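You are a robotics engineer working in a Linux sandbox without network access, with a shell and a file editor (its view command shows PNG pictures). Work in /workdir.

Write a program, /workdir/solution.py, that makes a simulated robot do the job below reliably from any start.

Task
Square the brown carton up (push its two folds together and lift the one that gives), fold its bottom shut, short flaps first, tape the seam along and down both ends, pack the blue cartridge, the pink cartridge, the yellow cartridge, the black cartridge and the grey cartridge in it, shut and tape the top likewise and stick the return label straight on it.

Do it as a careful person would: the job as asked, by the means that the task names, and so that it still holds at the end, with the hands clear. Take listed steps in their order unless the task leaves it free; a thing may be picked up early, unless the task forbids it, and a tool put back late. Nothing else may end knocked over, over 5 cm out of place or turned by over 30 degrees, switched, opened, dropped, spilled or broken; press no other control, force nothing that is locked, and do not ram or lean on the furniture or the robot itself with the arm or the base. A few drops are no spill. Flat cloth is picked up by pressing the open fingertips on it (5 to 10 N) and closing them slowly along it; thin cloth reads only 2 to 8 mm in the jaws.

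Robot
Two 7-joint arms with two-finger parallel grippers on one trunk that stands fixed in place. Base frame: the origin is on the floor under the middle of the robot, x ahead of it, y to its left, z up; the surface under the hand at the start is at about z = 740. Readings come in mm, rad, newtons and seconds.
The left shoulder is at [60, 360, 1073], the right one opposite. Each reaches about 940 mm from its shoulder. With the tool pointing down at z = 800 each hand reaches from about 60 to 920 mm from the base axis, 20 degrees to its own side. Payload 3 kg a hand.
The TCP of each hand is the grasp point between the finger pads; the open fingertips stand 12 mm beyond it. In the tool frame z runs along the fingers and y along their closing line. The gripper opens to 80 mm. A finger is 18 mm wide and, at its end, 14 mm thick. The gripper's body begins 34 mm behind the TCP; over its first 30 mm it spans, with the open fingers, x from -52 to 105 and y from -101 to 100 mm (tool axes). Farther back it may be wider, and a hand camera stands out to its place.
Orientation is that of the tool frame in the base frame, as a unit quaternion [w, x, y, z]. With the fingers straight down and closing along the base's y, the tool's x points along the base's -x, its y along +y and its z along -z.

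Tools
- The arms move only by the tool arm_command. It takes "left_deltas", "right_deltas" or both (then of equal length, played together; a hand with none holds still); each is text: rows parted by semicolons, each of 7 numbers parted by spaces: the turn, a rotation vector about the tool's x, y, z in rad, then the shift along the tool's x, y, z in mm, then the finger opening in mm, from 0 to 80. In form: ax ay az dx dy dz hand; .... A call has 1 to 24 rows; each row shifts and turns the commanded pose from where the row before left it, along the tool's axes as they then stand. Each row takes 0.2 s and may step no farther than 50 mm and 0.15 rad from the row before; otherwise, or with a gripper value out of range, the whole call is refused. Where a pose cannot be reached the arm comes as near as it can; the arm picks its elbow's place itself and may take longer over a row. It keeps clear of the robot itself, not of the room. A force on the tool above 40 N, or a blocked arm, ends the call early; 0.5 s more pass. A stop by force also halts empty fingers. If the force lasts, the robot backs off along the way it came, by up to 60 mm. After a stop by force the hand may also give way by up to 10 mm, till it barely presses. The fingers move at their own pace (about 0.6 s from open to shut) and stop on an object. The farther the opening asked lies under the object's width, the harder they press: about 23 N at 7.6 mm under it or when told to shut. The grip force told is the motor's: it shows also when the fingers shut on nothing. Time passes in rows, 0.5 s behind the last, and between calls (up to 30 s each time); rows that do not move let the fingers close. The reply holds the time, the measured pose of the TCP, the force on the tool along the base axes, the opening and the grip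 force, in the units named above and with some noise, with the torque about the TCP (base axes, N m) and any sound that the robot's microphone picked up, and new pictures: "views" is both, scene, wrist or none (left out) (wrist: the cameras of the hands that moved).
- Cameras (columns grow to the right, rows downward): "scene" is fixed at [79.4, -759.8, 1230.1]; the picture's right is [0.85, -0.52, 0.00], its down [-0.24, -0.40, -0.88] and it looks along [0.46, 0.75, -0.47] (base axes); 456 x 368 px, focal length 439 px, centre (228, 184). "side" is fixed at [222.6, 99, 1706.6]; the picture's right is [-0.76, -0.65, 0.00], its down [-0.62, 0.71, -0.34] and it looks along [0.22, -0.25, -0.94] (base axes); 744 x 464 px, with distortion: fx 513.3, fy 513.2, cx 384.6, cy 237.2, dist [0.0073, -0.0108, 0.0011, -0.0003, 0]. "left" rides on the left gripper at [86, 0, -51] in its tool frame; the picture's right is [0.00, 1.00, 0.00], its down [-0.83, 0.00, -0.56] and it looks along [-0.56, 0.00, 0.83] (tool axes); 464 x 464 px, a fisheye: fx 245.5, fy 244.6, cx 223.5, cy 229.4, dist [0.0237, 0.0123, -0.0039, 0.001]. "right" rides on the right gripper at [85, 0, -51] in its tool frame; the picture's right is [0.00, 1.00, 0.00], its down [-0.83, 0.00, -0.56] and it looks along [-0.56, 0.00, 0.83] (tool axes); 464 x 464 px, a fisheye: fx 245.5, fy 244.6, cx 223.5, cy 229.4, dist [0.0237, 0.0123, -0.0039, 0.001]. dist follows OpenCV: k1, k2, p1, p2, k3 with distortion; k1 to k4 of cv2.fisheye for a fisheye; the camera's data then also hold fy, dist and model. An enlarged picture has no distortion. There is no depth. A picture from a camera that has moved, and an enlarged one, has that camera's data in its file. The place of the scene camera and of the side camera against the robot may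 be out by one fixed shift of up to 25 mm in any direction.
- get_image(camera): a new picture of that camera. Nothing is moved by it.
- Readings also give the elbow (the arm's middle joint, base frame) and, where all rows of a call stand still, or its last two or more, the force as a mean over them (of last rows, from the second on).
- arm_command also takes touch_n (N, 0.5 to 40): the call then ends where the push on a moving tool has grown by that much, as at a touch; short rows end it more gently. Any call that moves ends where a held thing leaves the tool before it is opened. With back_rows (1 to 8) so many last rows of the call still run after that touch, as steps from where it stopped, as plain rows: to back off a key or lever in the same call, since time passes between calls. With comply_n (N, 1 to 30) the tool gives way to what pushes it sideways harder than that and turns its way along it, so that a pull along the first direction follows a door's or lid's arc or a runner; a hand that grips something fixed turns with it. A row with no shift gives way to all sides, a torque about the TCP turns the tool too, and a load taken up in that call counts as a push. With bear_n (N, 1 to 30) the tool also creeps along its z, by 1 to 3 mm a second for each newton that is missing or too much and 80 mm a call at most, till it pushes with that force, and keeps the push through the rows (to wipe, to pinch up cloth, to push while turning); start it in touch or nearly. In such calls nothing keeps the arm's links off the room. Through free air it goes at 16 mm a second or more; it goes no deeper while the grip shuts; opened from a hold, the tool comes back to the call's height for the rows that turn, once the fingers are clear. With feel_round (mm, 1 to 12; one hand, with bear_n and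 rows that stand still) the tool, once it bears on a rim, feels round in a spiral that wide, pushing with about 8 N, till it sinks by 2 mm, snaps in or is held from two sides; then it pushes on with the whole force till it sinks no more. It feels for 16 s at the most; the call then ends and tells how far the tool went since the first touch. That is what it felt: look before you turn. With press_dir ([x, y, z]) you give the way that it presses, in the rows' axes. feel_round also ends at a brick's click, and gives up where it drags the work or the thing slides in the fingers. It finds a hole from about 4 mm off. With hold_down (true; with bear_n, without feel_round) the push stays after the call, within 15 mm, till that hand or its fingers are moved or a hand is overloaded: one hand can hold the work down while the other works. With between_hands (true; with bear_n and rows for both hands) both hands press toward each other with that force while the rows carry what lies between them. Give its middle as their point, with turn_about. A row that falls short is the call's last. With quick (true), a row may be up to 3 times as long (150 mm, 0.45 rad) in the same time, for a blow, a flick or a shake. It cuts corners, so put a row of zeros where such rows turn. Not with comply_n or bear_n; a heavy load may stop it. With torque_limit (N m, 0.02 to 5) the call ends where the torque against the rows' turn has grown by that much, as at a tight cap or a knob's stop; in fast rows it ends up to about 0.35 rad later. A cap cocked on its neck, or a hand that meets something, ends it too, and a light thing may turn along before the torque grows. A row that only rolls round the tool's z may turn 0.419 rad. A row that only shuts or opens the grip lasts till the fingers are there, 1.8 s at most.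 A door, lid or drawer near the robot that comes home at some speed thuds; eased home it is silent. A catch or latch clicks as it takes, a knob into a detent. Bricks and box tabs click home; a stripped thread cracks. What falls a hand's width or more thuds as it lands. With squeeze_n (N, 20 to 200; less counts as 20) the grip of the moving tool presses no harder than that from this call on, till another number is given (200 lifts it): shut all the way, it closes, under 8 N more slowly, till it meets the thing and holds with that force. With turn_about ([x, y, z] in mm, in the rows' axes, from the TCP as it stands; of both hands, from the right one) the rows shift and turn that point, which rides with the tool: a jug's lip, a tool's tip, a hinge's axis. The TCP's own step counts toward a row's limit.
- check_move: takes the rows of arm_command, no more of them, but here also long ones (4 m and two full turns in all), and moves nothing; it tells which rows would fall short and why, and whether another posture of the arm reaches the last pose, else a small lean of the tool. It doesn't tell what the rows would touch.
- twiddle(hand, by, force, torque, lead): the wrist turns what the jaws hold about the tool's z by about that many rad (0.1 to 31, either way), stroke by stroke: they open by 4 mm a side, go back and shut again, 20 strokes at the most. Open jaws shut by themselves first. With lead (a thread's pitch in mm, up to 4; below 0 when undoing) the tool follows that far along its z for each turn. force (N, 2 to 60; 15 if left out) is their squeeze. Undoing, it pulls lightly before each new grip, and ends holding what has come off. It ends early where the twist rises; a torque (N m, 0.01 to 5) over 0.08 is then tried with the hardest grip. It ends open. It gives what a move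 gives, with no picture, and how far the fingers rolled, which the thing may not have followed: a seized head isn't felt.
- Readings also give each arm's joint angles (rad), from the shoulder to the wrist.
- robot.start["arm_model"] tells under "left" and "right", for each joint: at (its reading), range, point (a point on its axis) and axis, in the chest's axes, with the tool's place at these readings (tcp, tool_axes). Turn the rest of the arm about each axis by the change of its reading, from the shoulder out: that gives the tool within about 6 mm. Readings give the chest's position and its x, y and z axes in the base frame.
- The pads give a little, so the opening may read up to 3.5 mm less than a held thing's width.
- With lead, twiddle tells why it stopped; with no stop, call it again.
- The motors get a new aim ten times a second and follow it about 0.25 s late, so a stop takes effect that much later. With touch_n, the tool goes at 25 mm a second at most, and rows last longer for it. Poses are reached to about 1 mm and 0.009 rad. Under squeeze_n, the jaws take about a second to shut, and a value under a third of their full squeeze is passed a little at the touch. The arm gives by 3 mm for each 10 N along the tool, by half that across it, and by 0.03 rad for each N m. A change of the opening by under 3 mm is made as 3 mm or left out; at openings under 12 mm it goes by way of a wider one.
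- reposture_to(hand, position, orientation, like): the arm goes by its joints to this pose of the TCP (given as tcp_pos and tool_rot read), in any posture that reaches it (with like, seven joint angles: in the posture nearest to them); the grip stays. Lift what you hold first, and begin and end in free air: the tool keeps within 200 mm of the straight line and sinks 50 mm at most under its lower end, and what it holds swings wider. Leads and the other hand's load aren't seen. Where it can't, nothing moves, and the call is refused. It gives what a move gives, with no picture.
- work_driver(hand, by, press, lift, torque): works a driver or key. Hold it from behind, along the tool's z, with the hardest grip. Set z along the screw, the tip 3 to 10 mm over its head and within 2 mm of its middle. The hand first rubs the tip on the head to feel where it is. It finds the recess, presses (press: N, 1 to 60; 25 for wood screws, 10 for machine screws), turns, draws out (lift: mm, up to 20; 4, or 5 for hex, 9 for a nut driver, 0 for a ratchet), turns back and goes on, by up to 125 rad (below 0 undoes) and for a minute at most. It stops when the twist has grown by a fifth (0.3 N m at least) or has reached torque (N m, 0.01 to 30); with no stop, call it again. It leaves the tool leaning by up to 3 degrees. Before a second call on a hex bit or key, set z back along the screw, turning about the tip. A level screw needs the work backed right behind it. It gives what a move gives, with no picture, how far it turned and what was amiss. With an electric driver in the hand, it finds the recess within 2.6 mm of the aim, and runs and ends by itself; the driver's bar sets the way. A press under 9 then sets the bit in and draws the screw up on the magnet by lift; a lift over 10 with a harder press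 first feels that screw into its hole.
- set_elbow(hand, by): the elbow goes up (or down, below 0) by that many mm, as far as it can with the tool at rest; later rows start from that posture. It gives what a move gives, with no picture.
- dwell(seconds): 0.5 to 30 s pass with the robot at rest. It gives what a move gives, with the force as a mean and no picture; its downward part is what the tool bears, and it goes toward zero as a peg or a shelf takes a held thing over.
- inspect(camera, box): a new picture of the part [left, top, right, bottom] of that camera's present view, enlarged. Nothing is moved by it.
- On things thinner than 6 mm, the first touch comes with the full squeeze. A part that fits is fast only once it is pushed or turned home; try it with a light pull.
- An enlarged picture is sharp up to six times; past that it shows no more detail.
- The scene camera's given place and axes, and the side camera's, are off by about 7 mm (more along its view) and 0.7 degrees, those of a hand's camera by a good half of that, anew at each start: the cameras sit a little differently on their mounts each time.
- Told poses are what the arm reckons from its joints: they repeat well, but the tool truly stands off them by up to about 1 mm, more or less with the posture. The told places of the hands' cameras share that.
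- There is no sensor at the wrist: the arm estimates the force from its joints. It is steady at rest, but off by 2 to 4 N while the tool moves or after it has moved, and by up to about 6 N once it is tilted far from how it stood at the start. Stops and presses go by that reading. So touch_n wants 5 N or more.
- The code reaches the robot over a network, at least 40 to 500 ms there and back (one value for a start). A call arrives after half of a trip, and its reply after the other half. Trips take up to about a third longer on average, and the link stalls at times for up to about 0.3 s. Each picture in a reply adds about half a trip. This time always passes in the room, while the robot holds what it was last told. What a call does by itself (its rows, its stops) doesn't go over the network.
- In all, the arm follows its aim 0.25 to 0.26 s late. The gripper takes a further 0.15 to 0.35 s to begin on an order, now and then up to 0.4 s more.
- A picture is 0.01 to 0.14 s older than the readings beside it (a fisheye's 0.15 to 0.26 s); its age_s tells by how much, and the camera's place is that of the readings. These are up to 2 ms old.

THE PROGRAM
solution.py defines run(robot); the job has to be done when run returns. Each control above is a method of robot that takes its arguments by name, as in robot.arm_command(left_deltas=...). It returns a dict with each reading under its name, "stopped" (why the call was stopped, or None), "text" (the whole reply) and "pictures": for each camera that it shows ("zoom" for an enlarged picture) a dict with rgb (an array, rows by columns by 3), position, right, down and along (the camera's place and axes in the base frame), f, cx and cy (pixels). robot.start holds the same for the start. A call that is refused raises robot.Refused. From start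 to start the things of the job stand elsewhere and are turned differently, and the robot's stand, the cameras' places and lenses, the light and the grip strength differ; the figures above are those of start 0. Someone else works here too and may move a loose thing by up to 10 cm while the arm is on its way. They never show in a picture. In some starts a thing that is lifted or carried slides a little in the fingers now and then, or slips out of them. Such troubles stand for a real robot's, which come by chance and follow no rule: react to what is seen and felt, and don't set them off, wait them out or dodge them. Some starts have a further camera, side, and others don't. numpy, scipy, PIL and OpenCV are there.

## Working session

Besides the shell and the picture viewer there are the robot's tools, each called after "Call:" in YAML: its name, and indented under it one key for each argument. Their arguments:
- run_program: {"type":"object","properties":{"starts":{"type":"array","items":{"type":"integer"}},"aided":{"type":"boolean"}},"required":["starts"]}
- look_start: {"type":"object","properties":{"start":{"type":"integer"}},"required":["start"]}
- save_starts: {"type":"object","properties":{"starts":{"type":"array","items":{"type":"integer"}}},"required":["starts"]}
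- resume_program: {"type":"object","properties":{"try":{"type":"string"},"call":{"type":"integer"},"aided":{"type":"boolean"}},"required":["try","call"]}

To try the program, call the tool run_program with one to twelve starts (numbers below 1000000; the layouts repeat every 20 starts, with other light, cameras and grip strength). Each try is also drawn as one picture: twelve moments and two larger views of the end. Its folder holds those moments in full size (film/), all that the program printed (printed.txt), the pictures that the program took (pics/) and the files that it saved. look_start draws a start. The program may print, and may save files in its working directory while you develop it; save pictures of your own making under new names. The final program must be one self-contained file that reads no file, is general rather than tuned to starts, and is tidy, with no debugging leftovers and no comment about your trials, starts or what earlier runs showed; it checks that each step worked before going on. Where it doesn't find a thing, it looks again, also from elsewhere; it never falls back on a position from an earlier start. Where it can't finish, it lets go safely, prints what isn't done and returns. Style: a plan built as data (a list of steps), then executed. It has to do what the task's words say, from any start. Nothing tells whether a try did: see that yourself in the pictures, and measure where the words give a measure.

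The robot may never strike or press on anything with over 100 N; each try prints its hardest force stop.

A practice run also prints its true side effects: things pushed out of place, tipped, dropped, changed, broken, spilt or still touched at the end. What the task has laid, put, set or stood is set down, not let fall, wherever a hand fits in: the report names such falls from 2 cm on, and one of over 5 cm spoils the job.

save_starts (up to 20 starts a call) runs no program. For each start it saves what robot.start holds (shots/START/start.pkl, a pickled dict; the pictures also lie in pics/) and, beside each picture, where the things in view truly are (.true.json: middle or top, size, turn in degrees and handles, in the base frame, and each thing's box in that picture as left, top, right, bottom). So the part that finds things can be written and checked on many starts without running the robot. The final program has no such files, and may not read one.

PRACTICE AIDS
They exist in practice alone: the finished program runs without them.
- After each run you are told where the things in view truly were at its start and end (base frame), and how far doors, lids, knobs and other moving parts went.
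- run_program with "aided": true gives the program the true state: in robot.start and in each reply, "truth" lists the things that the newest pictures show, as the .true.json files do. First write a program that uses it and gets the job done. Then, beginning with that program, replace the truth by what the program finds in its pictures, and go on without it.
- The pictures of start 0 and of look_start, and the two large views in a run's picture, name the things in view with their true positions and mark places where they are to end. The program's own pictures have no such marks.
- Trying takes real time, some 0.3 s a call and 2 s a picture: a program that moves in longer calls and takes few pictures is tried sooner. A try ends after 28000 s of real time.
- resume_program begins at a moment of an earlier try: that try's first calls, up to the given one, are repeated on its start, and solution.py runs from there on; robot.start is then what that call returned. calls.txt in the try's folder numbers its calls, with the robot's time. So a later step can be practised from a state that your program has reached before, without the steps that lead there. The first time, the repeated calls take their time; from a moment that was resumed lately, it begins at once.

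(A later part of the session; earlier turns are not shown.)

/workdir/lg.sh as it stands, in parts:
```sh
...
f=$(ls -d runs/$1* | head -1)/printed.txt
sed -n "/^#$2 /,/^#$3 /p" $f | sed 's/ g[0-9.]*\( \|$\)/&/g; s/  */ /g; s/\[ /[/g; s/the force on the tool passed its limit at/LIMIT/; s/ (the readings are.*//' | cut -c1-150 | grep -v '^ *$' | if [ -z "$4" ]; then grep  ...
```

```bash
cd /workdir; cat src/z_dev.py; cat gv.py; cat build.py
```

```text
# ---- dev harness
import pickle, base64, traceback, zlib
np.set_printoptions(precision=1, suppress=True, linewidth=200)
LOG = []
class Counting:
    def __init__(s, robot, n): s._r, s.n = robot, n; s.start = dict(robot.start); s.Refused = robot.Refused; s.th = {}; s.peak = {}; s.t = 0
    def __getattr__(s, name):
        f = getattr(s._r, name)
        def g(**k):
            s.n += 1
            try: r = f(**k)
            except s.Refused as e:
                s.n -= 1; print('   refused', s.n, name, k.get('hand'), np.round(k.get('position', 0)), str(e)[:40]); raise
            for p in r.get('pictures', {}).values(): p['n'] = s.n
            s.th.update({t['name'].replace('brown carton ', ''): dict(t, n=s.n) for t in r.get('truth', [])})
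            s.t = r.get('time_s', s.t)
            if name in ('arm_command', 'reposture_to'):
                hs = [h for h in HANDS if h + '_deltas' in k or k.get('hand') == h]
                big = max(np.linalg.norm(r[h + '_wrist_force']) for h in hs)
                if DEV.get('v', 0) > 2:
                    t = {t['name'].replace('brown carton ', ''): t for t in s._r.get_image(camera='scene')['truth']}; s.n += 1
                    print('      T', t.get('brown carton', {}).get('centre'), t.get('brown carton', {}).get('tilt'), [(n[:2], v['now']) for n, v in t.items() if 'wall' in n][:1])
                if DEV.get('v', 0) > 1 or DEV.get('v') and big > 4 or r['stopped'] and 'as much as' not in r['stopped']:
                    print('  ', s.n, *['%s %s F%s g%.1f%s' % (h[0], np.round(r[h + '_tcp_pos']).astype(int), np.round(r[h + '_wrist_force']).astype(int), r[h + '_grip_width'], '/%.0f' % r[h + '_finger_force'] if r[h + '_finger_force'] > 3 else '') for h in hs], 'RP' if name == 'reposture_to' else '', (r['stopped'] or '')[:110])
            return r
        return g
    def fresh(s, k=2): return {n: t for n, t in s.th.items() if t['n'] > s.n - k}
def plain(o):
    if isinstance(o, tuple) and hasattr(o, '_fields'): return ('__nt', type(o).__name__, [plain(x) for x in o])
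    if isinstance(o, dict): return {k: plain(v) for k, v in o.items()}
    if isinstance(o, (list, tuple)): return type(o)(plain(x) for x in o)
    return o
def rich(o):
    if isinstance(o, tuple) and len(o) == 3 and isinstance(o[0], str) and o[0] == '__nt': return globals()[o[1]](*[rich(x) for x in o[2]])
    if isinstance(o, dict): return {k: rich(v) for k, v in o.items()}
    if isinstance(o, (list, tuple)): return type(o)(rich(x) for x in o)
    return o
def snapshot(job, robot):
    keep = lambda o: {k: v for k, v in vars(o).items() if k not in ('arms', 'eyes', 'robot', 'views', 'seen', 'put_back')}
    return zlib.compress(pickle.dumps(plain((robot.n, keep(job), keep(job.eyes), job.arms.aim, {k: v for k, v in job.arms.reading.items() if k not in ('pictures', 'text', 'truth', 'arm_model')}, robot.start['arm_model'], job.seen is job.arms.reading))))
def carton_error(c, t):
    if 'brown carton' not in t: return ''
    f = t['brown carton']; P = Place(*f['centre'][:2], c.place.yaw + wrap(f['yaw'] - c.place.yaw, 180))
    now = lambda n: '%.0f' % t[n]['now'] if n in t and 'now' in t[n] else '?'
    if c.rim:
        if 'back wall' not in t: return 'no back wall'
        P = Place(*(np.array(f['centre']) + t['back wall']['centre'])[:2] / 2, P.yaw); k = 'bottom' if c.rim > 880 else 'top'
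        flaps = ' '.join(now('%s %s flap' % (n, k)) for n in ('front', 'back', 'left', 'right'))
    else: flaps = ''
    d = c.place.at() - P.at()
    return 'err %.1f %.1f %.1f | wall %s %s' % (d @ P.u, d @ P.w, c.place.yaw - P.yaw, now('left wall'), flaps)
def spy(robot, job):
    G = globals()
    def wrapped(name, report):
        f = G[name]
        def g(*a):
            r = f(*a); t = robot.fresh(); views = [x for x in a if isinstance(x, View)] or [v for x in a if hasattr(x, '__iter__') and not isinstance(x, (str, tuple)) for v in (x.values() if isinstance(x, dict) else x) if isinstance(v, View)]
            LOG.append(plain((name, [(v.picture['n'], v.opening) for v in views], [x for x in a if isinstance(x, (str, float, Place, list)) and not (isinstance(x, list) and x and isinstance(x[0], View))], r, t)))
            m = report(r, t, *a)
            if m: print('   ', robot.n, m)
            return r
        G[name] = g
    def off(p, t, name, f):
        if not p: return 'NOT FOUND' + (' (%s)' % t[name]['centre'] if name in t else '')
        if name not in t: return '(%.0f %.0f %.0f)' % p
        T = f(Place(*t[name]['centre'][:2], t[name]['yaw'])); d = p.at() - T.at()
        return '(%.0f %.0f %.0f) err %.1f %.1f %.1f' % (*p, d @ T.u, d @ T.w, wrap(p.yaw - T.yaw, 180))
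    wrapped('match_carton', lambda r, t, *a: 'carton %.2f (%.0f %.0f %.0f) s%.0f ' % (r[0], *r[1].place, r[1].shear) + ('L%.0f %.0f S%.0f %.0f ' % (r[1].near, r[1].far, r[1].left, r[1].right) if r[1].rim else '') + carton_error(r[1], t))
    wrapped('match_gun', lambda r, t, v, s: 'gun ' + off(r, t, 'green tape gun', lambda p: p.shifted(-84.7, -17)))
    def fallen(r, t, v, s):
        T = robot.fresh(6).get('green tape gun'); tr = T and '%s y%d t%d' % (np.int32(T['centre']), T['yaw'], T.get('tilt', 0))
        return 'FALLEN %s true %s' % (r and np.int32(np.round(r)), tr) + (' err %s %.0f' % (np.int32(np.round(r.frame.point([84.7, 17, 29]) - T['centre'])), wrap(r.yaw - T['yaw'])) if r and T else '')
    wrapped('match_fallen_gun', fallen)
    def cart(r, t, v, c, spot, reach, *a):
        T = t.get(c + ' cartridge')
        if not r: return c + ' NOT FOUND %s' % (T and T['centre'])
        if reach != 90 and T and np.linalg.norm(r.p - T['centre']) < 6: return None
        return '%s %s tilt %.0f err %s' % (c, r.p.round(), np.degrees(np.arccos(min(1, abs(r.R[2, 2])))), T and r.p - T['centre'])
    wrapped('match_cartridge', cart)
    wrapped('match_label', lambda r, t, *a: 'label ' + off(r, t, 'return label', lambda p: p.shifted(yaw=90)))
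    def inside(r, t, v, b, c):
        if c not in job.shown: return None
        d = {k: np.array(t[k + ' cartridge']['centre']) - b.at() for k in COLOURS if k + ' cartridge' in t}
        return 'contents %s %.0f ' % (c, r - job.shown[c]) + ' '.join('%s(%.0f %.0f%s)' % (k[:3], x @ b.u, x @ b.w, ' z%.0f' % x[2] if abs(x[2] - 767) > 2 else '') for k, x in d.items() if np.hypot(*x[:2]) < 120)
    wrapped('contents', inside)
    wrapped('tape_contrasts', lambda r, t, *a: 'tape ' + ' '.join('%.0f' % (v * 10) for v in r.values()))
    def droop(r, t, v, P):
        g = t.get('green tape gun')
        if not g or 'handles' not in g: return 'droop %.1f' % r
        c, h = ((np.array(x) - P.p) @ P.R for x in (g['centre'], g['handles'][0]))
        return 'droop %.1f true %.1f c %s grasp %.1f' % (r, np.degrees((c[2] - h[2]) / 93), c, job.grasp.p[0])
    wrapped('gun_droop', droop)
def run(robot):
    robot = Counting(robot, 0); first = DEV.get('first', 0)
    if DEV.get('state'):
        robot.n, js, es, aim, reading, model, seen = rich(pickle.loads(zlib.decompress(base64.b64decode(DEV['state']))))
        robot.start.update(reading); robot.start['arm_model'] = model; robot.start.setdefault('chest position', [0, 0, 1073.])
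    job = Job(robot); spy(robot, job)
    if DEV.get('state'):
        vars(job).update(js); vars(job.eyes).update(es); job.arms.aim = aim; job.seen = job.arms.reading if seen else None
    class Stop(BaseException): pass
    def logged(i, step):
        def action(job, *a):
            import os
            k = 0
            while os.path.exists('state_%d%s.bin' % (i, 'abcdefghijklmnopqrstuvwxyz'[k - 1] if k else '')): k += 1
            open('state_%d%s.bin' % (i, 'abcdefghijklmnopqrstuvwxyz'[k - 1] if k else ''), 'wb').write(snapshot(job, robot))
            pickle.dump((LOG, job.eyes.mounts, job.eyes.whites), open('log.pkl', 'wb'))
            if i > DEV.get('last', 99): raise Stop
            DEV['step'] = step.action.__name__
            print('#%d %s @%d t%d' % (i, step.action.__name__, robot.n, robot.t))
            try: step.action(job, *a)
            except (Trouble, robot.Refused) as e:
                print('FAILED', robot.n, [(f.name, f.lineno) for f in traceback.extract_tb(e.__traceback__)][1:3]); DEV['fails'] = DEV.get('fails', []) + [(i, str(e)[:50])]
                if len(DEV['fails']) > DEV.get('f', 4): print(e); raise Stop
                raise
        return step._replace(action=action)
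    try: left = carry_out(job, [logged(i, s) for i, s in enumerate(PLAN)], first); print('LEFT', len(left))
    except Stop: pass
    except Exception: print(traceback.format_exc()[-900:])
    pickle.dump((LOG, job.eyes.mounts, job.eyes.whites), open('log.pkl', 'wb'))
    if 'extra' in globals(): extra(job, robot)
    if DEV.get('quiet', 1): print(' ' * 2000 + '\nEND t%d' % robot.t, DEV.get('fails', ''))

def look_at(robot, cam, p, zoom=5):
    c = robot.start.get('pictures', {}).get(cam) or DEV.setdefault(cam + 'pic', None) or robot.get_image(camera=cam)['pictures'][cam]
    DEV[cam + 'pic'] = c
    d = np.array(p) - c['position']; z = d @ c['along']; u = c['cx'] + c['f'] * (d @ c['right']) / z; v = c['cy'] + c['f'] * (d @ c['down']) / z
    H, W = c['rgb'].shape[:2]; w, h = W / zoom / 2, H / zoom / 2
    u, v = np.clip(u, w + 1, W - w - 1), np.clip(v, h + 1, H - h - 1)
    return robot.inspect(camera=cam, box=[int(u - w), int(v - h), int(u + w), int(v + h)])
import sys
from rl import *
L=load(sys.argv[1]); ns=[int(x) for x in sys.argv[2:]]
seen={}
for name,V,args,r,t in L:
    for v in V:
        seen[v.file]=v
calls=[l.split() for l in open(sorted(glob.glob('/workdir/runs/'+sys.argv[1]+'*'))[0]+'/calls.txt')]
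d=sorted(glob.glob('/workdir/runs/'+sys.argv[1]+'*'))[0]
N=[int(c[0]) for c in calls if c[0].isdigit() and c[3] in('get_image','inspect')]
fs=sorted(glob.glob(d+'/pics/*.png'),key=lambda f:int(os.path.basename(f).split('_')[0])); fs=[f for f in fs if not os.path.basename(f).startswith('000')]
F=dict(zip(N[::-1],fs[::-1]))
show([np.array(Image.open(F[n]).convert('RGB'))/255 for n in ns],min(len(ns),3))
#!/usr/bin/env python3
"""build.py [from=RUN:STEP] [last=N] [v=1] [f=maxfails] [quiet=0] [x=extra.py] | final"""
import sys,glob,base64,pickle,zlib
a=dict((x.split('=')+['1'])[:2] for x in sys.argv[1:])
rd=lambda n:open('/workdir/src/'+n+'.py').read()
s=''.join(rd(n).rstrip('\n')+'\n\n\n' for n in['a_base','b_arms','c_eyes','d_poses','e_job'])+rd('f_run').lstrip('\n')
if 'final' not in a:
    dev={k:int(a[k]) for k in('last','v','f','quiet') if k in a}
    if 'from' in a:
        r,st=a['from'].split(':'); d=sorted(glob.glob('/workdir/runs/'+r+'*'))[0]; b=open(f'{d}/state_{st}.bin','rb').read()
        dev.update(first=int(st.rstrip('abcdefgh')),state=base64.b64encode(b).decode()); print('resume',d.split('/')[-1],pickle.loads(zlib.decompress(b))[0])
    s+='\nDEV=%r\n'%dev+rd('z_dev')+(open(a['x']).read() if 'x' in a else '')
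if 'chunk' in a: s=s.replace('len(rows[hand]), 24)','len(rows[hand]), %s)'%a['chunk']).replace('[i:i + 24]','[i:i + %s]'%a['chunk'])
open('/workdir/solution.py','w').write(s); compile(s,'s','exec')
```

```bash
cd /workdir; F='s/  */ /g; s/\[ /[/g; s/the force on the tool passed its limit at/LIMIT/; s/ (the readings are.*//; s/: the force on the tool changed by as much.*/ TOUCH/'; sed -n '/^ *54[2-9] /,$p' runs/106_start11/printed.txt | sed "$F" | cut -c1-150 | grep -v '^ *$' | head -28; echo ======; sed -n '/^#D0/,$p' runs/106_start13/printed.txt | sed "$F" | cut -c1-150 | grep -v '^ *$' | head -110
```

```text
 542 l [480 400 1090] F[1 -1 0] g79.6 RP 
 543 r [400 -650 1090] F[2 4 1] g14.1 RP 
 544 r [556 -640 1141] F[-1 1 2] g14.1 RP 
 545 r [556 -641 1141] F[-1 1 2] g80.0 
 547 r [556 -382 1141] F[2 3 0] g80.0 
 549 r [275 -490 1087] F[1 1 0] g80.0 RP 
 550 r [275 -490 1088] F[1 1 0] g80.0 
 552 r [239 -527 1087] F[2 1 0] g80.0 
 554 r [260 -573 1087] F[1 2 0] g80.0 
 555 FALLEN [287 -545 352 7 33 -93] true [367 -555 782] y-8 t90 err [0 -1 -3] 0
 556 l [472 -192 1199] F[-1 0 0] g79.6 RP 
 557 r [397 -470 1199] F[1 2 2] g80.0 RP 
 558 l [472 -192 1200] F[-2 -1 0] g79.6 r [397 -470 1199] F[1 2 2] g80.0 
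 560 carton 0.68 (435 -331 -141) s88 L52 54 S92 56 err 0.6 0.8 -0.3 | wall 89 52 53 88 90
 561 l [368 -247 1070] F[0 -2 0] g79.6 RP 
 562 r [501 -415 1070] F[1 3 0] g80.0 RP 
 563 l [368 -247 899] F[-3 -1 0] g59.6 r [502 -415 899] F[0 0 1] g60.1 
 564 l [378 -262 899] F[-10 11 3] g59.4 r [491 -402 901] F[7 -9 -3] g60.1 
 565 l [344 -214 899] F[-11 1 -1] g59.6 r [524 -212 901] F[11 1 0] g60.1 
 566 l [327 -213 899] F[1 1 -1] g59.6 r [543 -212 900] F[0 3 0] g60.1 
 567 l [326 -213 1070] F[0 -1 -1] g59.6 r [544 -212 1070] F[2 1 -1] g60.1 
 refused 567 reposture_to left [472. -73. 1199.] it found no way there; nothing moved
 568 r [398 -351 1199] F[2 3 -1] g60.1 RP 
 569 l [472 -73 1200] F[-1 0 -1] g59.6 RP 
 570 l [472 -73 1200] F[-1 0 -1] g79.6 r [398 -351 1199] F[1 2 -1] g80.0 
 572 carton 0.72 (436 -212 -90) s90 L51 53 S92 76 err 1.0 0.0 -0.1 | wall 89 51 53 88 90
 573 l [480 400 1090] F[-1 -1 0] g79.6 RP 
 574 r [556 -521 1142] F[0 3 -1] g80.0 RP 
======
#D0 drop from 1184 @153
 154 r [558 -539 1141] F[2 0 2] g29.9 RP 
 155 r [558 -539 1141] F[1 2 1] g79.5 
 157 r [558 -279 1141] F[1 2 1] g79.5 
 159 r [733 -480 1089] F[1 3 2] g79.5 RP 
 160 r [733 -481 1088] F[1 3 2] g79.5 
 162 r [697 -517 1087] F[3 2 1] g79.5 
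 164 r [718 -564 1088] F[3 1 1] g79.5 
 165 FALLEN [734 -532 222 28 -1 -179] true [660 -578 769] y-137 t180 err [0 1 -2] -1
 166 r [722 -574 1079] F[3 2 0] g79.5 RP 
 167 r [771 -499 1070] F[3 1 1] g79.5 RP 
 168 r [771 -498 859] F[1 0 2] g44.5 
 169 r [765 -503 769] F[2 3 0] g44.5 
 170 r [765 -503 769] F[2 3 0] g22.1/34 
 171 r [766 -504 1090] F[2 2 -3] g21.9/33 
 172 r [689 -499 1250] F[3 2 -3] g21.9/33 
 173 r [658 -516 1250] F[2 1 -5] g21.9/33 
 174 r [629 -534 1249] F[3 3 -4] g21.9/33 
 175 r [599 -553 1250] F[2 4 -4] g21.9/33 
 176 r [589 -559 1249] F[2 0 -4] g21.9/32 
 177 r [589 -559 1249] F[1 0 -4] g21.9/33 
 178 r [587 -560 1250] F[2 1 -5] g21.9/33 RP 
 179 r [588 -560 1050] F[3 1 -3] g21.9/33 
 180 r [510 -529 1016] F[4 2 10] g22.1/33 
 181 r [376 -474 847] F[1 2 1] g21.9/33 
 182 r [365 -470 782] F[2 1 2] g21.9/33 
 183 r [365 -470 768] F[4 1 1] g21.9/33 stopped in row 7 (right hand) TOUCH
 184 r [365 -470 768] F[3 2 2] g45.0 
 185 r [350 -463 825] F[4 0 1] g45.0 
 186 r [351 -464 980] F[3 1 -1] g45.0 
Could not take the tape gun for the bottom: the right hand fell short of its pose
 187 r [351 -464 981] F[3 2 0] g45.0 
While letting go: the right hand fell short of its pose
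 188 r [351 -464 983] F[4 1 0] g45.0 
While letting go: the right hand fell short of its pose
 189 r [351 -464 984] F[3 0 0] g45.0 
While letting go: the right hand fell short of its pose
 190 r [351 -464 986] F[3 0 1] g45.0 
Could not take the tape gun for the bottom: the right hand fell short of its pose
 191 r [350 -464 987] F[2 0 1] g45.0 
While letting go: the right hand fell short of its pose
 192 r [351 -464 988] F[3 2 0] g45.0 
 193 r [351 -465 989] F[2 1 2] g45.0 
 194 r [449 -497 1014] F[4 1 2] g45.0 RP 
 195 r [467 -603 1040] F[4 2 0] g45.0 RP 
 196 r [400 -650 1090] F[2 1 1] g45.0 RP 
 197 r [558 -538 1140] F[1 2 0] g45.0 RP 
 198 r [558 -539 1140] F[1 2 0] g79.8 
 200 r [558 -279 1141] F[0 1 0] g79.8 
 202 r [397 -440 1087] F[3 3 2] g79.8 RP 
 203 r [397 -440 1087] F[3 3 2] g79.8 
 205 r [361 -477 1087] F[3 1 0] g79.8 
 207 r [383 -524 1087] F[1 1 0] g79.8 
 208 FALLEN [406 -486 337 29 -1 0] true [492 -503 769] y-22 t0 err [-1 0 -1] -1
 209 r [457 -508 1070] F[2 2 1] g79.8 RP 
 210 r [457 -508 859] F[2 2 0] g45.0 
 211 r [456 -507 770] F[0 2 2] g45.0 
 212 r [456 -507 770] F[0 1 2] g21.9/33 
 213 r [454 -507 1062] F[2 2 -4] g21.9/33 
 214 r [460 -508 1111] F[4 1 -2] g21.9/33 
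 215 r [460 -508 1111] F[4 1 -3] g21.9/33 
 216 r [462 -509 1110] F[3 1 -3] g21.9/33 RP 
 217 r [461 -509 869] F[2 1 -4] g21.9/33 
 218 r [461 -509 795] F[2 2 -4] g21.9/33 
 219 r [462 -509 770] F[3 2 0] g21.9/33 stopped in row 11 (right hand) TOUCH
 220 r [462 -509 770] F[3 1 2] g45.0 
 221 r [461 -509 830] F[2 3 0] g45.0 
 222 r [461 -509 1070] F[1 2 2] g45.0 
 223 r [558 -538 1141] F[0 3 0] g45.0 RP 
 224 r [558 -538 1141] F[2 2 -1] g79.8 
 226 r [557 -278 1140] F[0 2 1] g79.8 
 228 r [400 -441 1087] F[2 2 1] g79.8 RP 
 229 r [401 -441 1087] F[2 2 1] g79.8 
 231 r [365 -477 1087] F[3 3 1] g79.8 
 233 r [386 -524 1087] F[2 2 1] g79.8 
 234 FALLEN [412 -489 337 29 -1 -1] true [499 -505 769] y-22 t0 err [-2 -1 -1] -1
 235 r [463 -510 1070] F[1 2 1] g79.8 RP 
 236 r [463 -511 859] F[2 2 0] g45.0 
 237 r [462 -510 771] F[1 1 0] g45.0 
 238 r [462 -510 770] F[1 1 1] g21.9/33 
 239 r [462 -510 1063] F[3 1 -1] g21.9/33 
 240 r [461 -509 1112] F[2 0 -4] g21.9/33 
 241 r [461 -509 1112] F[3 0 -4] g21.9/33 
 242 r [462 -509 1110] F[3 0 -3] g21.9/33 RP 
 243 r [462 -509 870] F[3 2 -4] g21.9/33 
 244 r [462 -509 795] F[2 1 -3] g21.9/33 
 245 r [462 -509 769] F[2 2 -2] g21.9/33 stopped in row 11 (right hand) TOUCH
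 246 r [462 -509 769] F[2 2 2] g45.0 
 247 r [462 -509 830] F[3 2 1] g45.0 
 248 r [461 -508 1070] F[3 0 2] g45.0 
 249 r [558 -539 1141] F[2 1 3] g45.0 RP 
 250 r [558 -539 1141] F[2 1 3] g79.8 
 252 r [558 -279 1141] F[1 1 2] g79.8 
 254 r [402 -445 1087] F[2 3 2] g79.8 RP 
 255 r [402 -444 1088] F[2 2 2] g79.8 
 257 r [365 -481 1088] F[2 2 0] g79.8 
 259 r [387 -528 1088] F[2 2 2] g79.8 
 260 FALLEN [413 -491 338 29 -1 -1] true [499 -506 769] y-22 t0 err [-1 -1 -2] -0
 261 r [463 -512 1070] F[2 1 1] g79.8 RP 
 262 r [464 -512 858] F[1 4 3] g45.0 
 263 r [463 -511 770] F[2 2 1] g45.0 
 264 r [463 -510 769] F[2 2 2] g22.1/33 
 265 r [464 -512 1062] F[2 2 -3] g21.9/33 
 266 r [463 -510 1111] F[3 3 -2] g21.9/33 
 267 r [463 -510 1111] F[3 3 -2] g21.9/33 
 268 r [462 -509 1110] F[1 3 -3] g21.9/33 RP 
 269 r [462 -509 870] F[2 1 -3] g21.9/33 
 270 r [462 -509 795] F[2 1 -3] g21.9/33 
 271 r [462 -509 770] F[3 1 -2] g21.9/33 stopped in row 11 (right hand) TOUCH
 272 r [462 -509 770] F[4 1 2] g45.0 
```

```bash
cd /workdir; cat > pl.sh <<'EOF'
#!/bin/bash
# pl.sh RUN FROMCALL TOCALL : printed lines between two call numbers
F='s/  */ /g; s/\[ /[/g; s/the force on the tool passed its limit at/LIMIT/; s/ (the readings are.*//; s/: the force on the tool changed by as much.*/ TOUCH/; s/; the commanded pose now.*//; s/stopped in row/row/; s/(right hand)//; s/(left hand)/(L)/'
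awk -v a=$2 -v b=$3 '$1 ~ /^[0-9]+$/ {n=$1} n>=a && n<=b' $(ls -d runs/$1* | head -1)/printed.txt | sed "$F" | cut -c1-140 | grep -v '^ *$'
EOF
chmod +x pl.sh; ./pl.sh 106_start11 583 600; echo ==== 0; ./pl.sh 106_start0 465 500; echo ==== 1;  ./pl.sh 106_start1 376 425
```

```text
 584 r [272 -579 1088] F[0 5 0] g80.0 
 585 FALLEN [287 -545 352 8 33 -93] true [367 -555 782] y-8 t90 err [-1 -1 -3] 0
 586 r [329 -545 1070] F[1 3 2] g80.0 RP 
 587 r [330 -547 1026] F[1 0 -1] g77.1 
Could not take the tape gun for the bottom: the right hand fell short of its pose
 588 r [330 -546 1070] F[1 3 0] g77.1 
 589 r [400 -650 1090] F[2 4 0] g77.1 RP 
 590 r [557 -522 1141] F[-1 0 -2] g77.1 RP 
 591 r [556 -522 1141] F[-1 0 -2] g80.0 
 593 r [556 -262 1141] F[1 0 1] g80.0 
 595 r [287 -491 1087] F[2 2 1] g80.0 RP 
 596 r [287 -492 1088] F[4 3 1] g80.0 
 598 r [251 -528 1087] F[2 4 0] g80.0 
 600 r [272 -574 1087] F[1 5 0] g80.0 
==== 0
 465 FALLEN [477 -527 350 29 -1 0] true [564 -525 769] y-10 t0 err [0 0 -2] -0
 466 r [532 -537 1070] F[1 1 1] g80.0 RP 
 467 r [532 -536 859] F[1 0 0] g44.9 
 468 r [531 -536 769] F[1 0 0] g44.9 
 469 r [531 -536 769] F[-1 1 2] g22.1/23 
 470 r [531 -537 1062] F[1 0 -4] g22.1/23 
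 471 r [474 -527 1110] F[1 1 -4] g22.1/23 
 472 r [474 -527 1110] F[1 1 -4] g22.1/23 
 473 r [473 -527 1110] F[1 0 -4] g22.1/23 RP 
 474 r [473 -526 870] F[2 -1 -4] g22.1/23 
 475 r [473 -527 795] F[1 0 -3] g22.1/23 
 476 r [473 -526 769] F[1 0 -4] g22.1/23 row 12  TOUCH
 477 r [473 -526 769] F[0 0 0] g45.0 
 478 r [473 -527 829] F[2 0 0] g45.0 
 479 r [474 -526 1070] F[2 -1 0] g45.0 
 480 r [473 -526 1070] F[2 -1 0] g45.0 RP 
 481 r [473 -526 940] F[2 0 1] g80.0 
 482 gun (420 -516 -10) err -1.2 0.5 -0.2
 483 r [473 -526 1070] F[1 0 -1] g80.0 
 484 l [478 -126 1199] F[1 1 -1] g80.0 RP 
 485 r [403 -404 1200] F[2 0 0] g80.0 RP 
 486 l [477 -127 1199] F[1 0 0] g80.0 r [403 -404 1200] F[2 0 0] g80.0 
 488 carton 0.75 (441 -264 -132) s87 L54 54 S89 89 err -1.3 -0.8 0.6 | wall 88 53 53 88 90
 489 l [480 400 1090] F[0 0 -1] g80.0 RP 
 490 r [472 -527 1070] F[2 0 0] g80.0 RP 
 491 r [473 -526 940] F[1 1 0] g80.0 
 492 gun (419 -516 -10) err -1.7 0.5 -0.2
 493 r [472 -525 821] F[1 2 1] g45.0 
 494 r [473 -526 770] F[1 0 0] g45.0 
 495 r [473 -526 770] F[0 1 1] g22.1/23 
 496 r [472 -526 800] F[1 0 -3] g22.1/23 
 497 r [460 -527 1085] F[1 0 -4] g21.9/23 
 498 r [449 -528 1140] F[2 2 0] g0.0/18 row 11 : the held thing left the tool; the commanded pose is now the measured one
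Could not take the tape gun for the bottom: row 11 : the held thing left the tool; the commanded pose is now the measured one
 499 r [449 -528 1248] F[1 2 -1] g0.0/18 
 500 l [480 400 1140] F[0 0 0] g80.0 
==== 1
 376 FALLEN [289 -471 302 30 -1 -1] true [350 -533 769] y-58 t0 err [-1 -1 -1] 0
 377 l [472 -191 1200] F[-1 0 -1] g79.8 RP 
 378 r [398 -469 1200] F[0 -1 1] g80.0 RP 
 379 l [472 -191 1200] F[0 0 1] g79.8 r [398 -468 1200] F[0 0 1] g80.0 
 381 carton 0.72 (431 -319 -145) s88 L53 54 S93 79 err -0.9 -0.5 0.5 | wall 89 52 53 89 90
 382 l [370 -230 1070] F[0 0 -1] g79.8 RP 
 383 r [492 -406 1070] F[0 -1 2] g80.0 RP 
 384 l [370 -231 898] F[1 -1 0] g59.9 r [492 -407 899] F[1 0 2] g60.0 
 385 l [380 -245 898] F[-6 9 -1] g59.7 r [482 -393 901] F[7 -9 0] g60.0 
 386 l [345 -215 899] F[-8 -1 -1] g59.9 r [524 -213 901] F[10 -1 1] g60.0 
 387 l [326 -214 899] F[0 0 -1] g59.9 r [544 -213 900] F[0 0 1] g60.0 
 388 l [326 -214 1070] F[0 -2 0] g59.9 r [544 -214 1070] F[1 -1 1] g60.0 
 refused 388 reposture_to left [472. -75. 1199.] it found no way there; nothing moved
 389 r [397 -352 1200] F[2 -1 1] g60.0 RP 
 390 l [472 -75 1199] F[0 1 -2] g59.9 RP 
 391 l [472 -75 1199] F[0 1 -2] g79.8 r [397 -352 1200] F[1 0 0] g80.0 
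 393 carton 0.65 (436 -214 -90) s89 L53 54 S93 75 err -0.9 0.3 -0.3 | wall 88 52 53 89 90
 394 l [480 400 1090] F[0 0 0] g79.8 RP 
 395 r [557 -524 1141] F[1 -1 1] g80.0 RP 
 396 r [557 -523 1141] F[1 -1 0] g80.0 
 398 r [557 -263 1141] F[1 -1 1] g80.0 
 400 r [280 -421 1087] F[1 -1 1] g80.0 RP 
 401 r [280 -421 1087] F[1 -1 1] g80.0 
 403 r [244 -458 1087] F[2 0 0] g80.0 
 405 r [265 -504 1088] F[1 0 0] g80.0 
 406 FALLEN [289 -470 302 31 -1 -1] true [350 -533 769] y-58 t0 err [-1 0 0] 0
 407 r [318 -518 1070] F[0 -1 1] g80.0 RP 
 408 r [319 -517 861] F[1 -1 1] g45.0 
 409 r [318 -516 771] F[1 0 2] g45.0 
 410 r [318 -516 771] F[0 0 3] g21.9/37 
 411 r [317 -516 853] F[1 0 0] g0.0/28 row 7 : the held thing left the tool; the commanded pose is now the measured one
Could not take the tape gun for the bottom: row 7 : the held thing left the tool; the commanded pose is now the measured one
 412 r [317 -516 853] F[1 0 0] g0.0/29 
 413 r [317 -516 853] F[2 0 0] g14.1 
 414 r [318 -516 1070] F[0 0 0] g14.1 
 415 l [480 400 1090] F[1 -2 0] g79.8 RP 
 416 r [400 -650 1090] F[1 0 0] g14.1 RP 
 417 r [557 -524 1141] F[1 -2 1] g14.1 RP 
 418 r [557 -524 1141] F[1 -1 0] g80.0 
 420 r [557 -263 1141] F[2 -2 2] g80.0 
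 422 r [256 -418 1087] F[0 0 1] g80.0 RP 
 423 r [256 -418 1087] F[0 0 1] g80.0 
 425 r [220 -454 1087] F[2 0 0] g80.0 
```

```bash
cd /workdir; ./pl.sh 106_start0 508 540; echo ==== 1;  ./pl.sh 106_start1 426 450; echo ==== 10; ./pl.sh 106_start10 262 276;  ./pl.sh 106_start10 350 366; echo === 7; ./pl.sh 106_start7 440 452; echo === 15;  ./pl.sh 106_start15 311 316; echo === 11; ./pl.sh 106_start11 384 392
```

```text
 509 r [557 -272 1087] F[1 1 0] g80.0 RP 
 510 r [558 -272 1088] F[2 0 -1] g80.0 
 512 r [521 -308 1088] F[1 1 0] g80.0 
 514 r [543 -354 1088] F[1 -1 -1] g80.0 
 515 FALLEN [574 -322 313 20 3 -180] true None
 516 l [478 -126 1200] F[1 1 -1] g80.0 RP 
 517 r [404 -403 1200] F[1 1 0] g80.0 RP 
 518 l [478 -126 1200] F[1 0 -1] g80.0 r [404 -403 1200] F[1 1 0] g80.0 
 520 carton 0.72 (424 -246 -134) s88 L53 54 S87 89 err -1.0 0.0 -0.3 | wall 88 53 52 88 90
 521 l [347 -171 1070] F[1 1 -1] g80.0 RP 
 522 r [500 -321 1070] F[1 2 -1] g80.0 RP 
 523 l [347 -172 899] F[0 2 0] g60.0 r [500 -321 900] F[2 1 0] g60.0 
 524 l [359 -184 899] F[-8 10 1] g59.8 r [488 -310 901] F[9 -8 0] g60.1 
 525 l [345 -117 899] F[-11 0 -2] g60.0 r [524 -116 901] F[13 1 0] g60.0 
 526 l [326 -116 900] F[1 1 -1] g60.0 r [543 -116 899] F[2 0 1] g60.0 
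 527 l [326 -116 1070] F[0 0 0] g60.0 r [543 -115 1070] F[1 2 1] g60.0 
 refused 527 reposture_to left [472. 23. 1199.] it found no way there; nothing moved
 528 r [397 -255 1199] F[1 0 1] g60.0 RP 
 529 l [473 23 1200] F[0 1 0] g60.0 RP 
 530 l [472 23 1200] F[0 1 -1] g80.0 r [397 -255 1199] F[1 0 0] g80.0 
 532 carton 0.68 (436 -115 -90) s90 L53 53 S89 93 err -1.3 0.6 -0.2 | wall 89 53 52 88 90
 533 l [480 400 1090] F[2 0 1] g80.0 RP 
 534 r [557 -426 1141] F[0 0 -1] g80.0 RP 
 535 r [556 -426 1141] F[0 1 -1] g80.0 
 537 r [557 -166 1141] F[1 1 1] g80.0 
 539 r [560 -271 1088] F[-1 0 -2] g80.0 RP 
 540 r [560 -271 1088] F[0 1 -1] g80.0 
==== 1
 427 r [241 -500 1088] F[0 0 1] g80.0 
 428 FALLEN [266 -466 300 30 -1 -1] true [324 -530 769] y-60 t0 err [-1 -1 -1] 0
 429 r [293 -514 1070] F[1 0 1] g80.0 RP 
 430 r [294 -515 860] F[0 -1 1] g45.0 
 431 r [293 -513 769] F[0 -1 2] g45.0 
 432 r [293 -512 769] F[0 0 1] g21.9/37 
 433 r [292 -514 832] F[0 0 0] g0.0/28 row 6 : the held thing left the tool; the commanded pose is now the measured one
Could not take the tape gun for the bottom: row 6 : the held thing left the tool; the commanded pose is now the measured one
 434 r [292 -514 832] F[0 0 1] g0.0/29 
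 435 r [292 -514 832] F[0 0 1] g14.1 
 436 r [292 -513 1070] F[1 0 0] g14.1 
 437 r [400 -650 1091] F[0 0 1] g14.1 RP 
 438 r [558 -523 1141] F[1 -1 1] g14.1 RP 
 439 r [558 -523 1141] F[1 -1 1] g79.6 
 441 r [557 -263 1141] F[1 -2 1] g79.6 
 443 r [244 -414 1088] F[2 0 2] g79.6 RP 
 444 r [244 -413 1088] F[2 0 2] g79.6 
 446 r [208 -450 1088] F[1 0 0] g79.6 
 448 r [230 -496 1088] F[0 1 1] g79.6 
 449 FALLEN [256 -467 298 29 -1 -1] true [312 -533 769] y-62 t0 err [-1 -1 -1] -0
 450 r [282 -516 1070] F[0 0 2] g79.6 RP 
==== 10
 262 r [714 -676 1092] F[1 2 -6] g21.8/39 
 263 r [649 -641 1252] F[1 1 -4] g21.8/39 
 264 r [645 -629 1252] F[0 1 -6] g21.8/39 
 265 r [643 -617 1252] F[0 1 -4] g21.8/39 
 266 r [641 -605 1252] F[0 1 -6] g21.8/39 
 267 r [638 -595 1251] F[2 1 -5] g21.8/39 
 268 r [639 -595 1252] F[0 0 -6] g21.8/39 
 269 r [612 -580 1250] F[0 0 -6] g21.8/40 RP 
 270 r [638 -595 1250] F[-2 2 -5] g21.8/39 RP 
 271 r [661 -603 1050] F[0 0 -6] g21.8/39 
 272 r [579 -602 1021] F[5 1 24] g22.1/40 
 273 r [432 -603 849] F[-1 1 3] g1.3/39 
 274 r [425 -604 825] F[0 0 -2] g0.0/30 row 3 : the held thing left the tool; the commanded pose is now the measured one
Could not take the tape gun for the bottom: row 3 : the held thing left the tool; the commanded pose is now the measured one
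 275 r [425 -603 825] F[0 0 -2] g0.0/30 
 276 r [426 -603 824] F[-1 1 -1] g14.1 
 350 r [640 -593 1252] F[1 3 -5] g21.8/39 
 351 r [639 -594 1252] F[0 3 -6] g21.8/39 
 352 r [638 -594 1250] F[0 1 -6] g21.8/39 RP 
 353 r [662 -603 1050] F[0 2 -5] g21.8/40 
 354 r [580 -602 1021] F[6 2 24] g22.1/39 
 355 r [444 -607 899] F[2 0 -2] g23.4/37 row 22 : LIMIT 40 N
Could not take the tape gun for the bottom: row 22 : LIMIT 40 N
 356 r [444 -606 900] F[1 0 0] g22.1/39 
 357 r [448 -611 1247] F[1 2 -4] g21.8/39 
 358 r [566 -634 1250] F[0 2 -5] g21.8/39 RP 
 359 r [638 -595 1250] F[0 2 -6] g21.8/39 RP 
 360 r [661 -603 1051] F[0 2 -5] g21.8/39 
 361 r [577 -603 1009] F[3 0 -2] g21.8/39 
 362 r [431 -604 849] F[0 2 2] g21.8/39 
 363 r [421 -604 784] F[-1 1 1] g21.8/39 
 364 r [421 -604 760] F[2 1 -2] g21.8/39 row 10  TOUCH
 365 r [421 -603 760] F[1 1 -1] g44.8 
 366 r [405 -603 817] F[0 1 0] g44.8 
=== 7
 440 r [640 -592 1251] F[0 -1 -4] g21.9/44 RP 
 441 r [690 -613 1049] F[0 0 -4] g21.9/44 
 442 r [610 -587 1023] F[4 1 18] g21.9/43 
 443 r [494 -552 940] F[1 0 4] g36.9/43 row 19 : LIMIT 47 N
Could not take the tape gun for the bottom: row 19 : LIMIT 47 N
 444 r [493 -551 941] F[1 0 5] g36.9/44 
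 445 r [493 -569 1241] F[-1 1 -5] g21.9/43 
 446 r [640 -593 1250] F[0 0 -4] g21.9/43 RP 
 447 r [690 -613 1050] F[0 -1 -4] g21.9/44 
 448 r [610 -587 1011] F[1 1 1] g21.9/43 
 449 r [471 -543 847] F[-1 0 1] g21.9/43 
 450 r [462 -539 781] F[0 0 0] g21.9/43 
 451 r [462 -540 766] F[0 1 -2] g21.9/43 row 8  TOUCH
 452 r [461 -539 765] F[0 0 -1] g45.0 
=== 15
 311 FALLEN [759 -561 164 31 -2 1] true [671 -553 769] y164 t0 err [1 0 -1] -0
 312 r [703 -545 1071] F[0 -1 0] g79.8 RP 
 313 r [704 -545 860] F[0 0 0] g44.8 
 314 r [705 -545 840] F[0 0 -1] g44.8 row 6  TOUCH
Could not take the tape gun for the bottom: the fingers met something on their way
 315 r [704 -544 1070] F[-1 0 1] g44.8 
 316 r [400 -650 1090] F[-1 0 0] g44.8 RP 
=== 11
 384 r [738 -687 762] F[2 1 4] g22.1/26 
 385 r [712 -674 1080] F[1 0 -6] g21.8/26 
 386 r [625 -632 1250] F[1 1 -3] g21.8/26 
 387 r [625 -632 1250] F[1 1 -3] g21.8/26 
 388 r [625 -632 1250] F[1 2 -3] g21.8/26 RP 
 389 r [661 -649 1167] F[2 3 1] g0.0/20 row 4 : the held thing left the tool; the commanded pose is now the measured one
Could not take the tape gun for the bottom: row 4 : the held thing left the tool; the commanded pose is now the measured one
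 390 r [662 -649 1167] F[0 1 -1] g0.0/19 
 391 r [662 -649 1167] F[1 2 -2] g14.1 
 392 r [400 -650 1090] F[3 0 -1] g14.1 RP 
```

```bash
cd /workdir; ./pl.sh 106_start0 541 566; ./pl.sh 106_start2 154 175; python3 gv.py 106_start2 156 158 161 163 165 173 2>&1 | tail -3
```

```text
 542 r [523 -308 1088] F[1 0 0] g80.0 
 544 r [545 -355 1088] F[1 0 0] g80.0 
 545 FALLEN [572 -321 313 22 2 -180] true [618 -397 767] y-47 t176 err [0 2 -1] 0
 546 r [535 -282 1070] F[1 1 0] g80.0 RP 
 547 r [539 -280 877] F[1 1 6] g45.0 row 9 : LIMIT 42 N
Could not take the tape gun for the bottom: row 9 : LIMIT 42 N
 548 r [536 -277 1071] F[2 0 0] g45.0 
 549 r [399 -650 1090] F[1 1 -1] g45.0 RP 
 550 r [557 -425 1141] F[1 2 1] g45.0 RP 
 551 r [556 -425 1141] F[1 2 1] g80.0 
 553 r [557 -167 1141] F[2 1 0] g80.0 
 555 r [560 -270 1088] F[1 2 -1] g80.0 RP 
 556 r [560 -270 1088] F[1 2 0] g80.0 
 558 r [523 -307 1087] F[1 0 0] g80.0 
 560 r [545 -354 1088] F[1 0 1] g80.0 
 561 FALLEN [572 -322 313 22 2 -180] true [618 -397 767] y-47 t176 err [0 2 -1] 0
 562 r [535 -281 1070] F[1 0 1] g80.0 RP 
 563 r [539 -278 875] F[2 0 6] g45.0 row 9 : LIMIT 56 N
Could not take the tape gun for the bottom: row 9 : LIMIT 56 N
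 564 r [536 -275 1071] F[1 0 0] g45.0 
 565 r [400 -650 1090] F[1 1 0] g45.0 RP 
 566 r [556 -426 1141] F[1 0 0] g45.0 RP 
 154 r [400 -650 1090] F[-1 1 1] g29.8 RP 
#D0 drop from 1200 @154
 155 r [556 -619 1142] F[-3 0 -1] g29.8 RP 
 156 r [556 -619 1141] F[-2 1 -1] g79.7 
 158 r [555 -359 1141] F[0 1 -2] g79.7 
 160 r [586 -565 1087] F[0 0 -1] g79.7 RP 
 161 r [586 -564 1088] F[0 0 0] g79.7 
 163 r [550 -602 1088] F[-1 1 -1] g79.7 
 165 r [572 -648 1088] F[1 1 0] g79.7 
 166 FALLEN None true [541 -552 827] y-164 t90
 167 r [586 -674 1088] F[-1 1 2] g79.7 RP 
 168 r [586 -674 1088] F[-1 1 2] g79.7 
 170 r [550 -711 1087] F[0 2 0] g79.7 
 172 r [572 -757 1088] F[-1 4 0] g79.7 
 173 FALLEN None true [541 -552 827] y-164 t90
 174 r [587 -454 1088] F[0 0 -1] g79.7 RP 
 175 r [587 -454 1088] F[0 0 -1] g79.7 
    show([np.array(Image.open(F[n]).convert('RGB'))/255 for n in ns],min(len(ns),3))
                              ~^^^
KeyError: 156
```

```bash
cd /workdir; python3 gv.py 106_start2 157 159 162 164 166 173 2>&1 | tail -3
```

```text
(no output)
```

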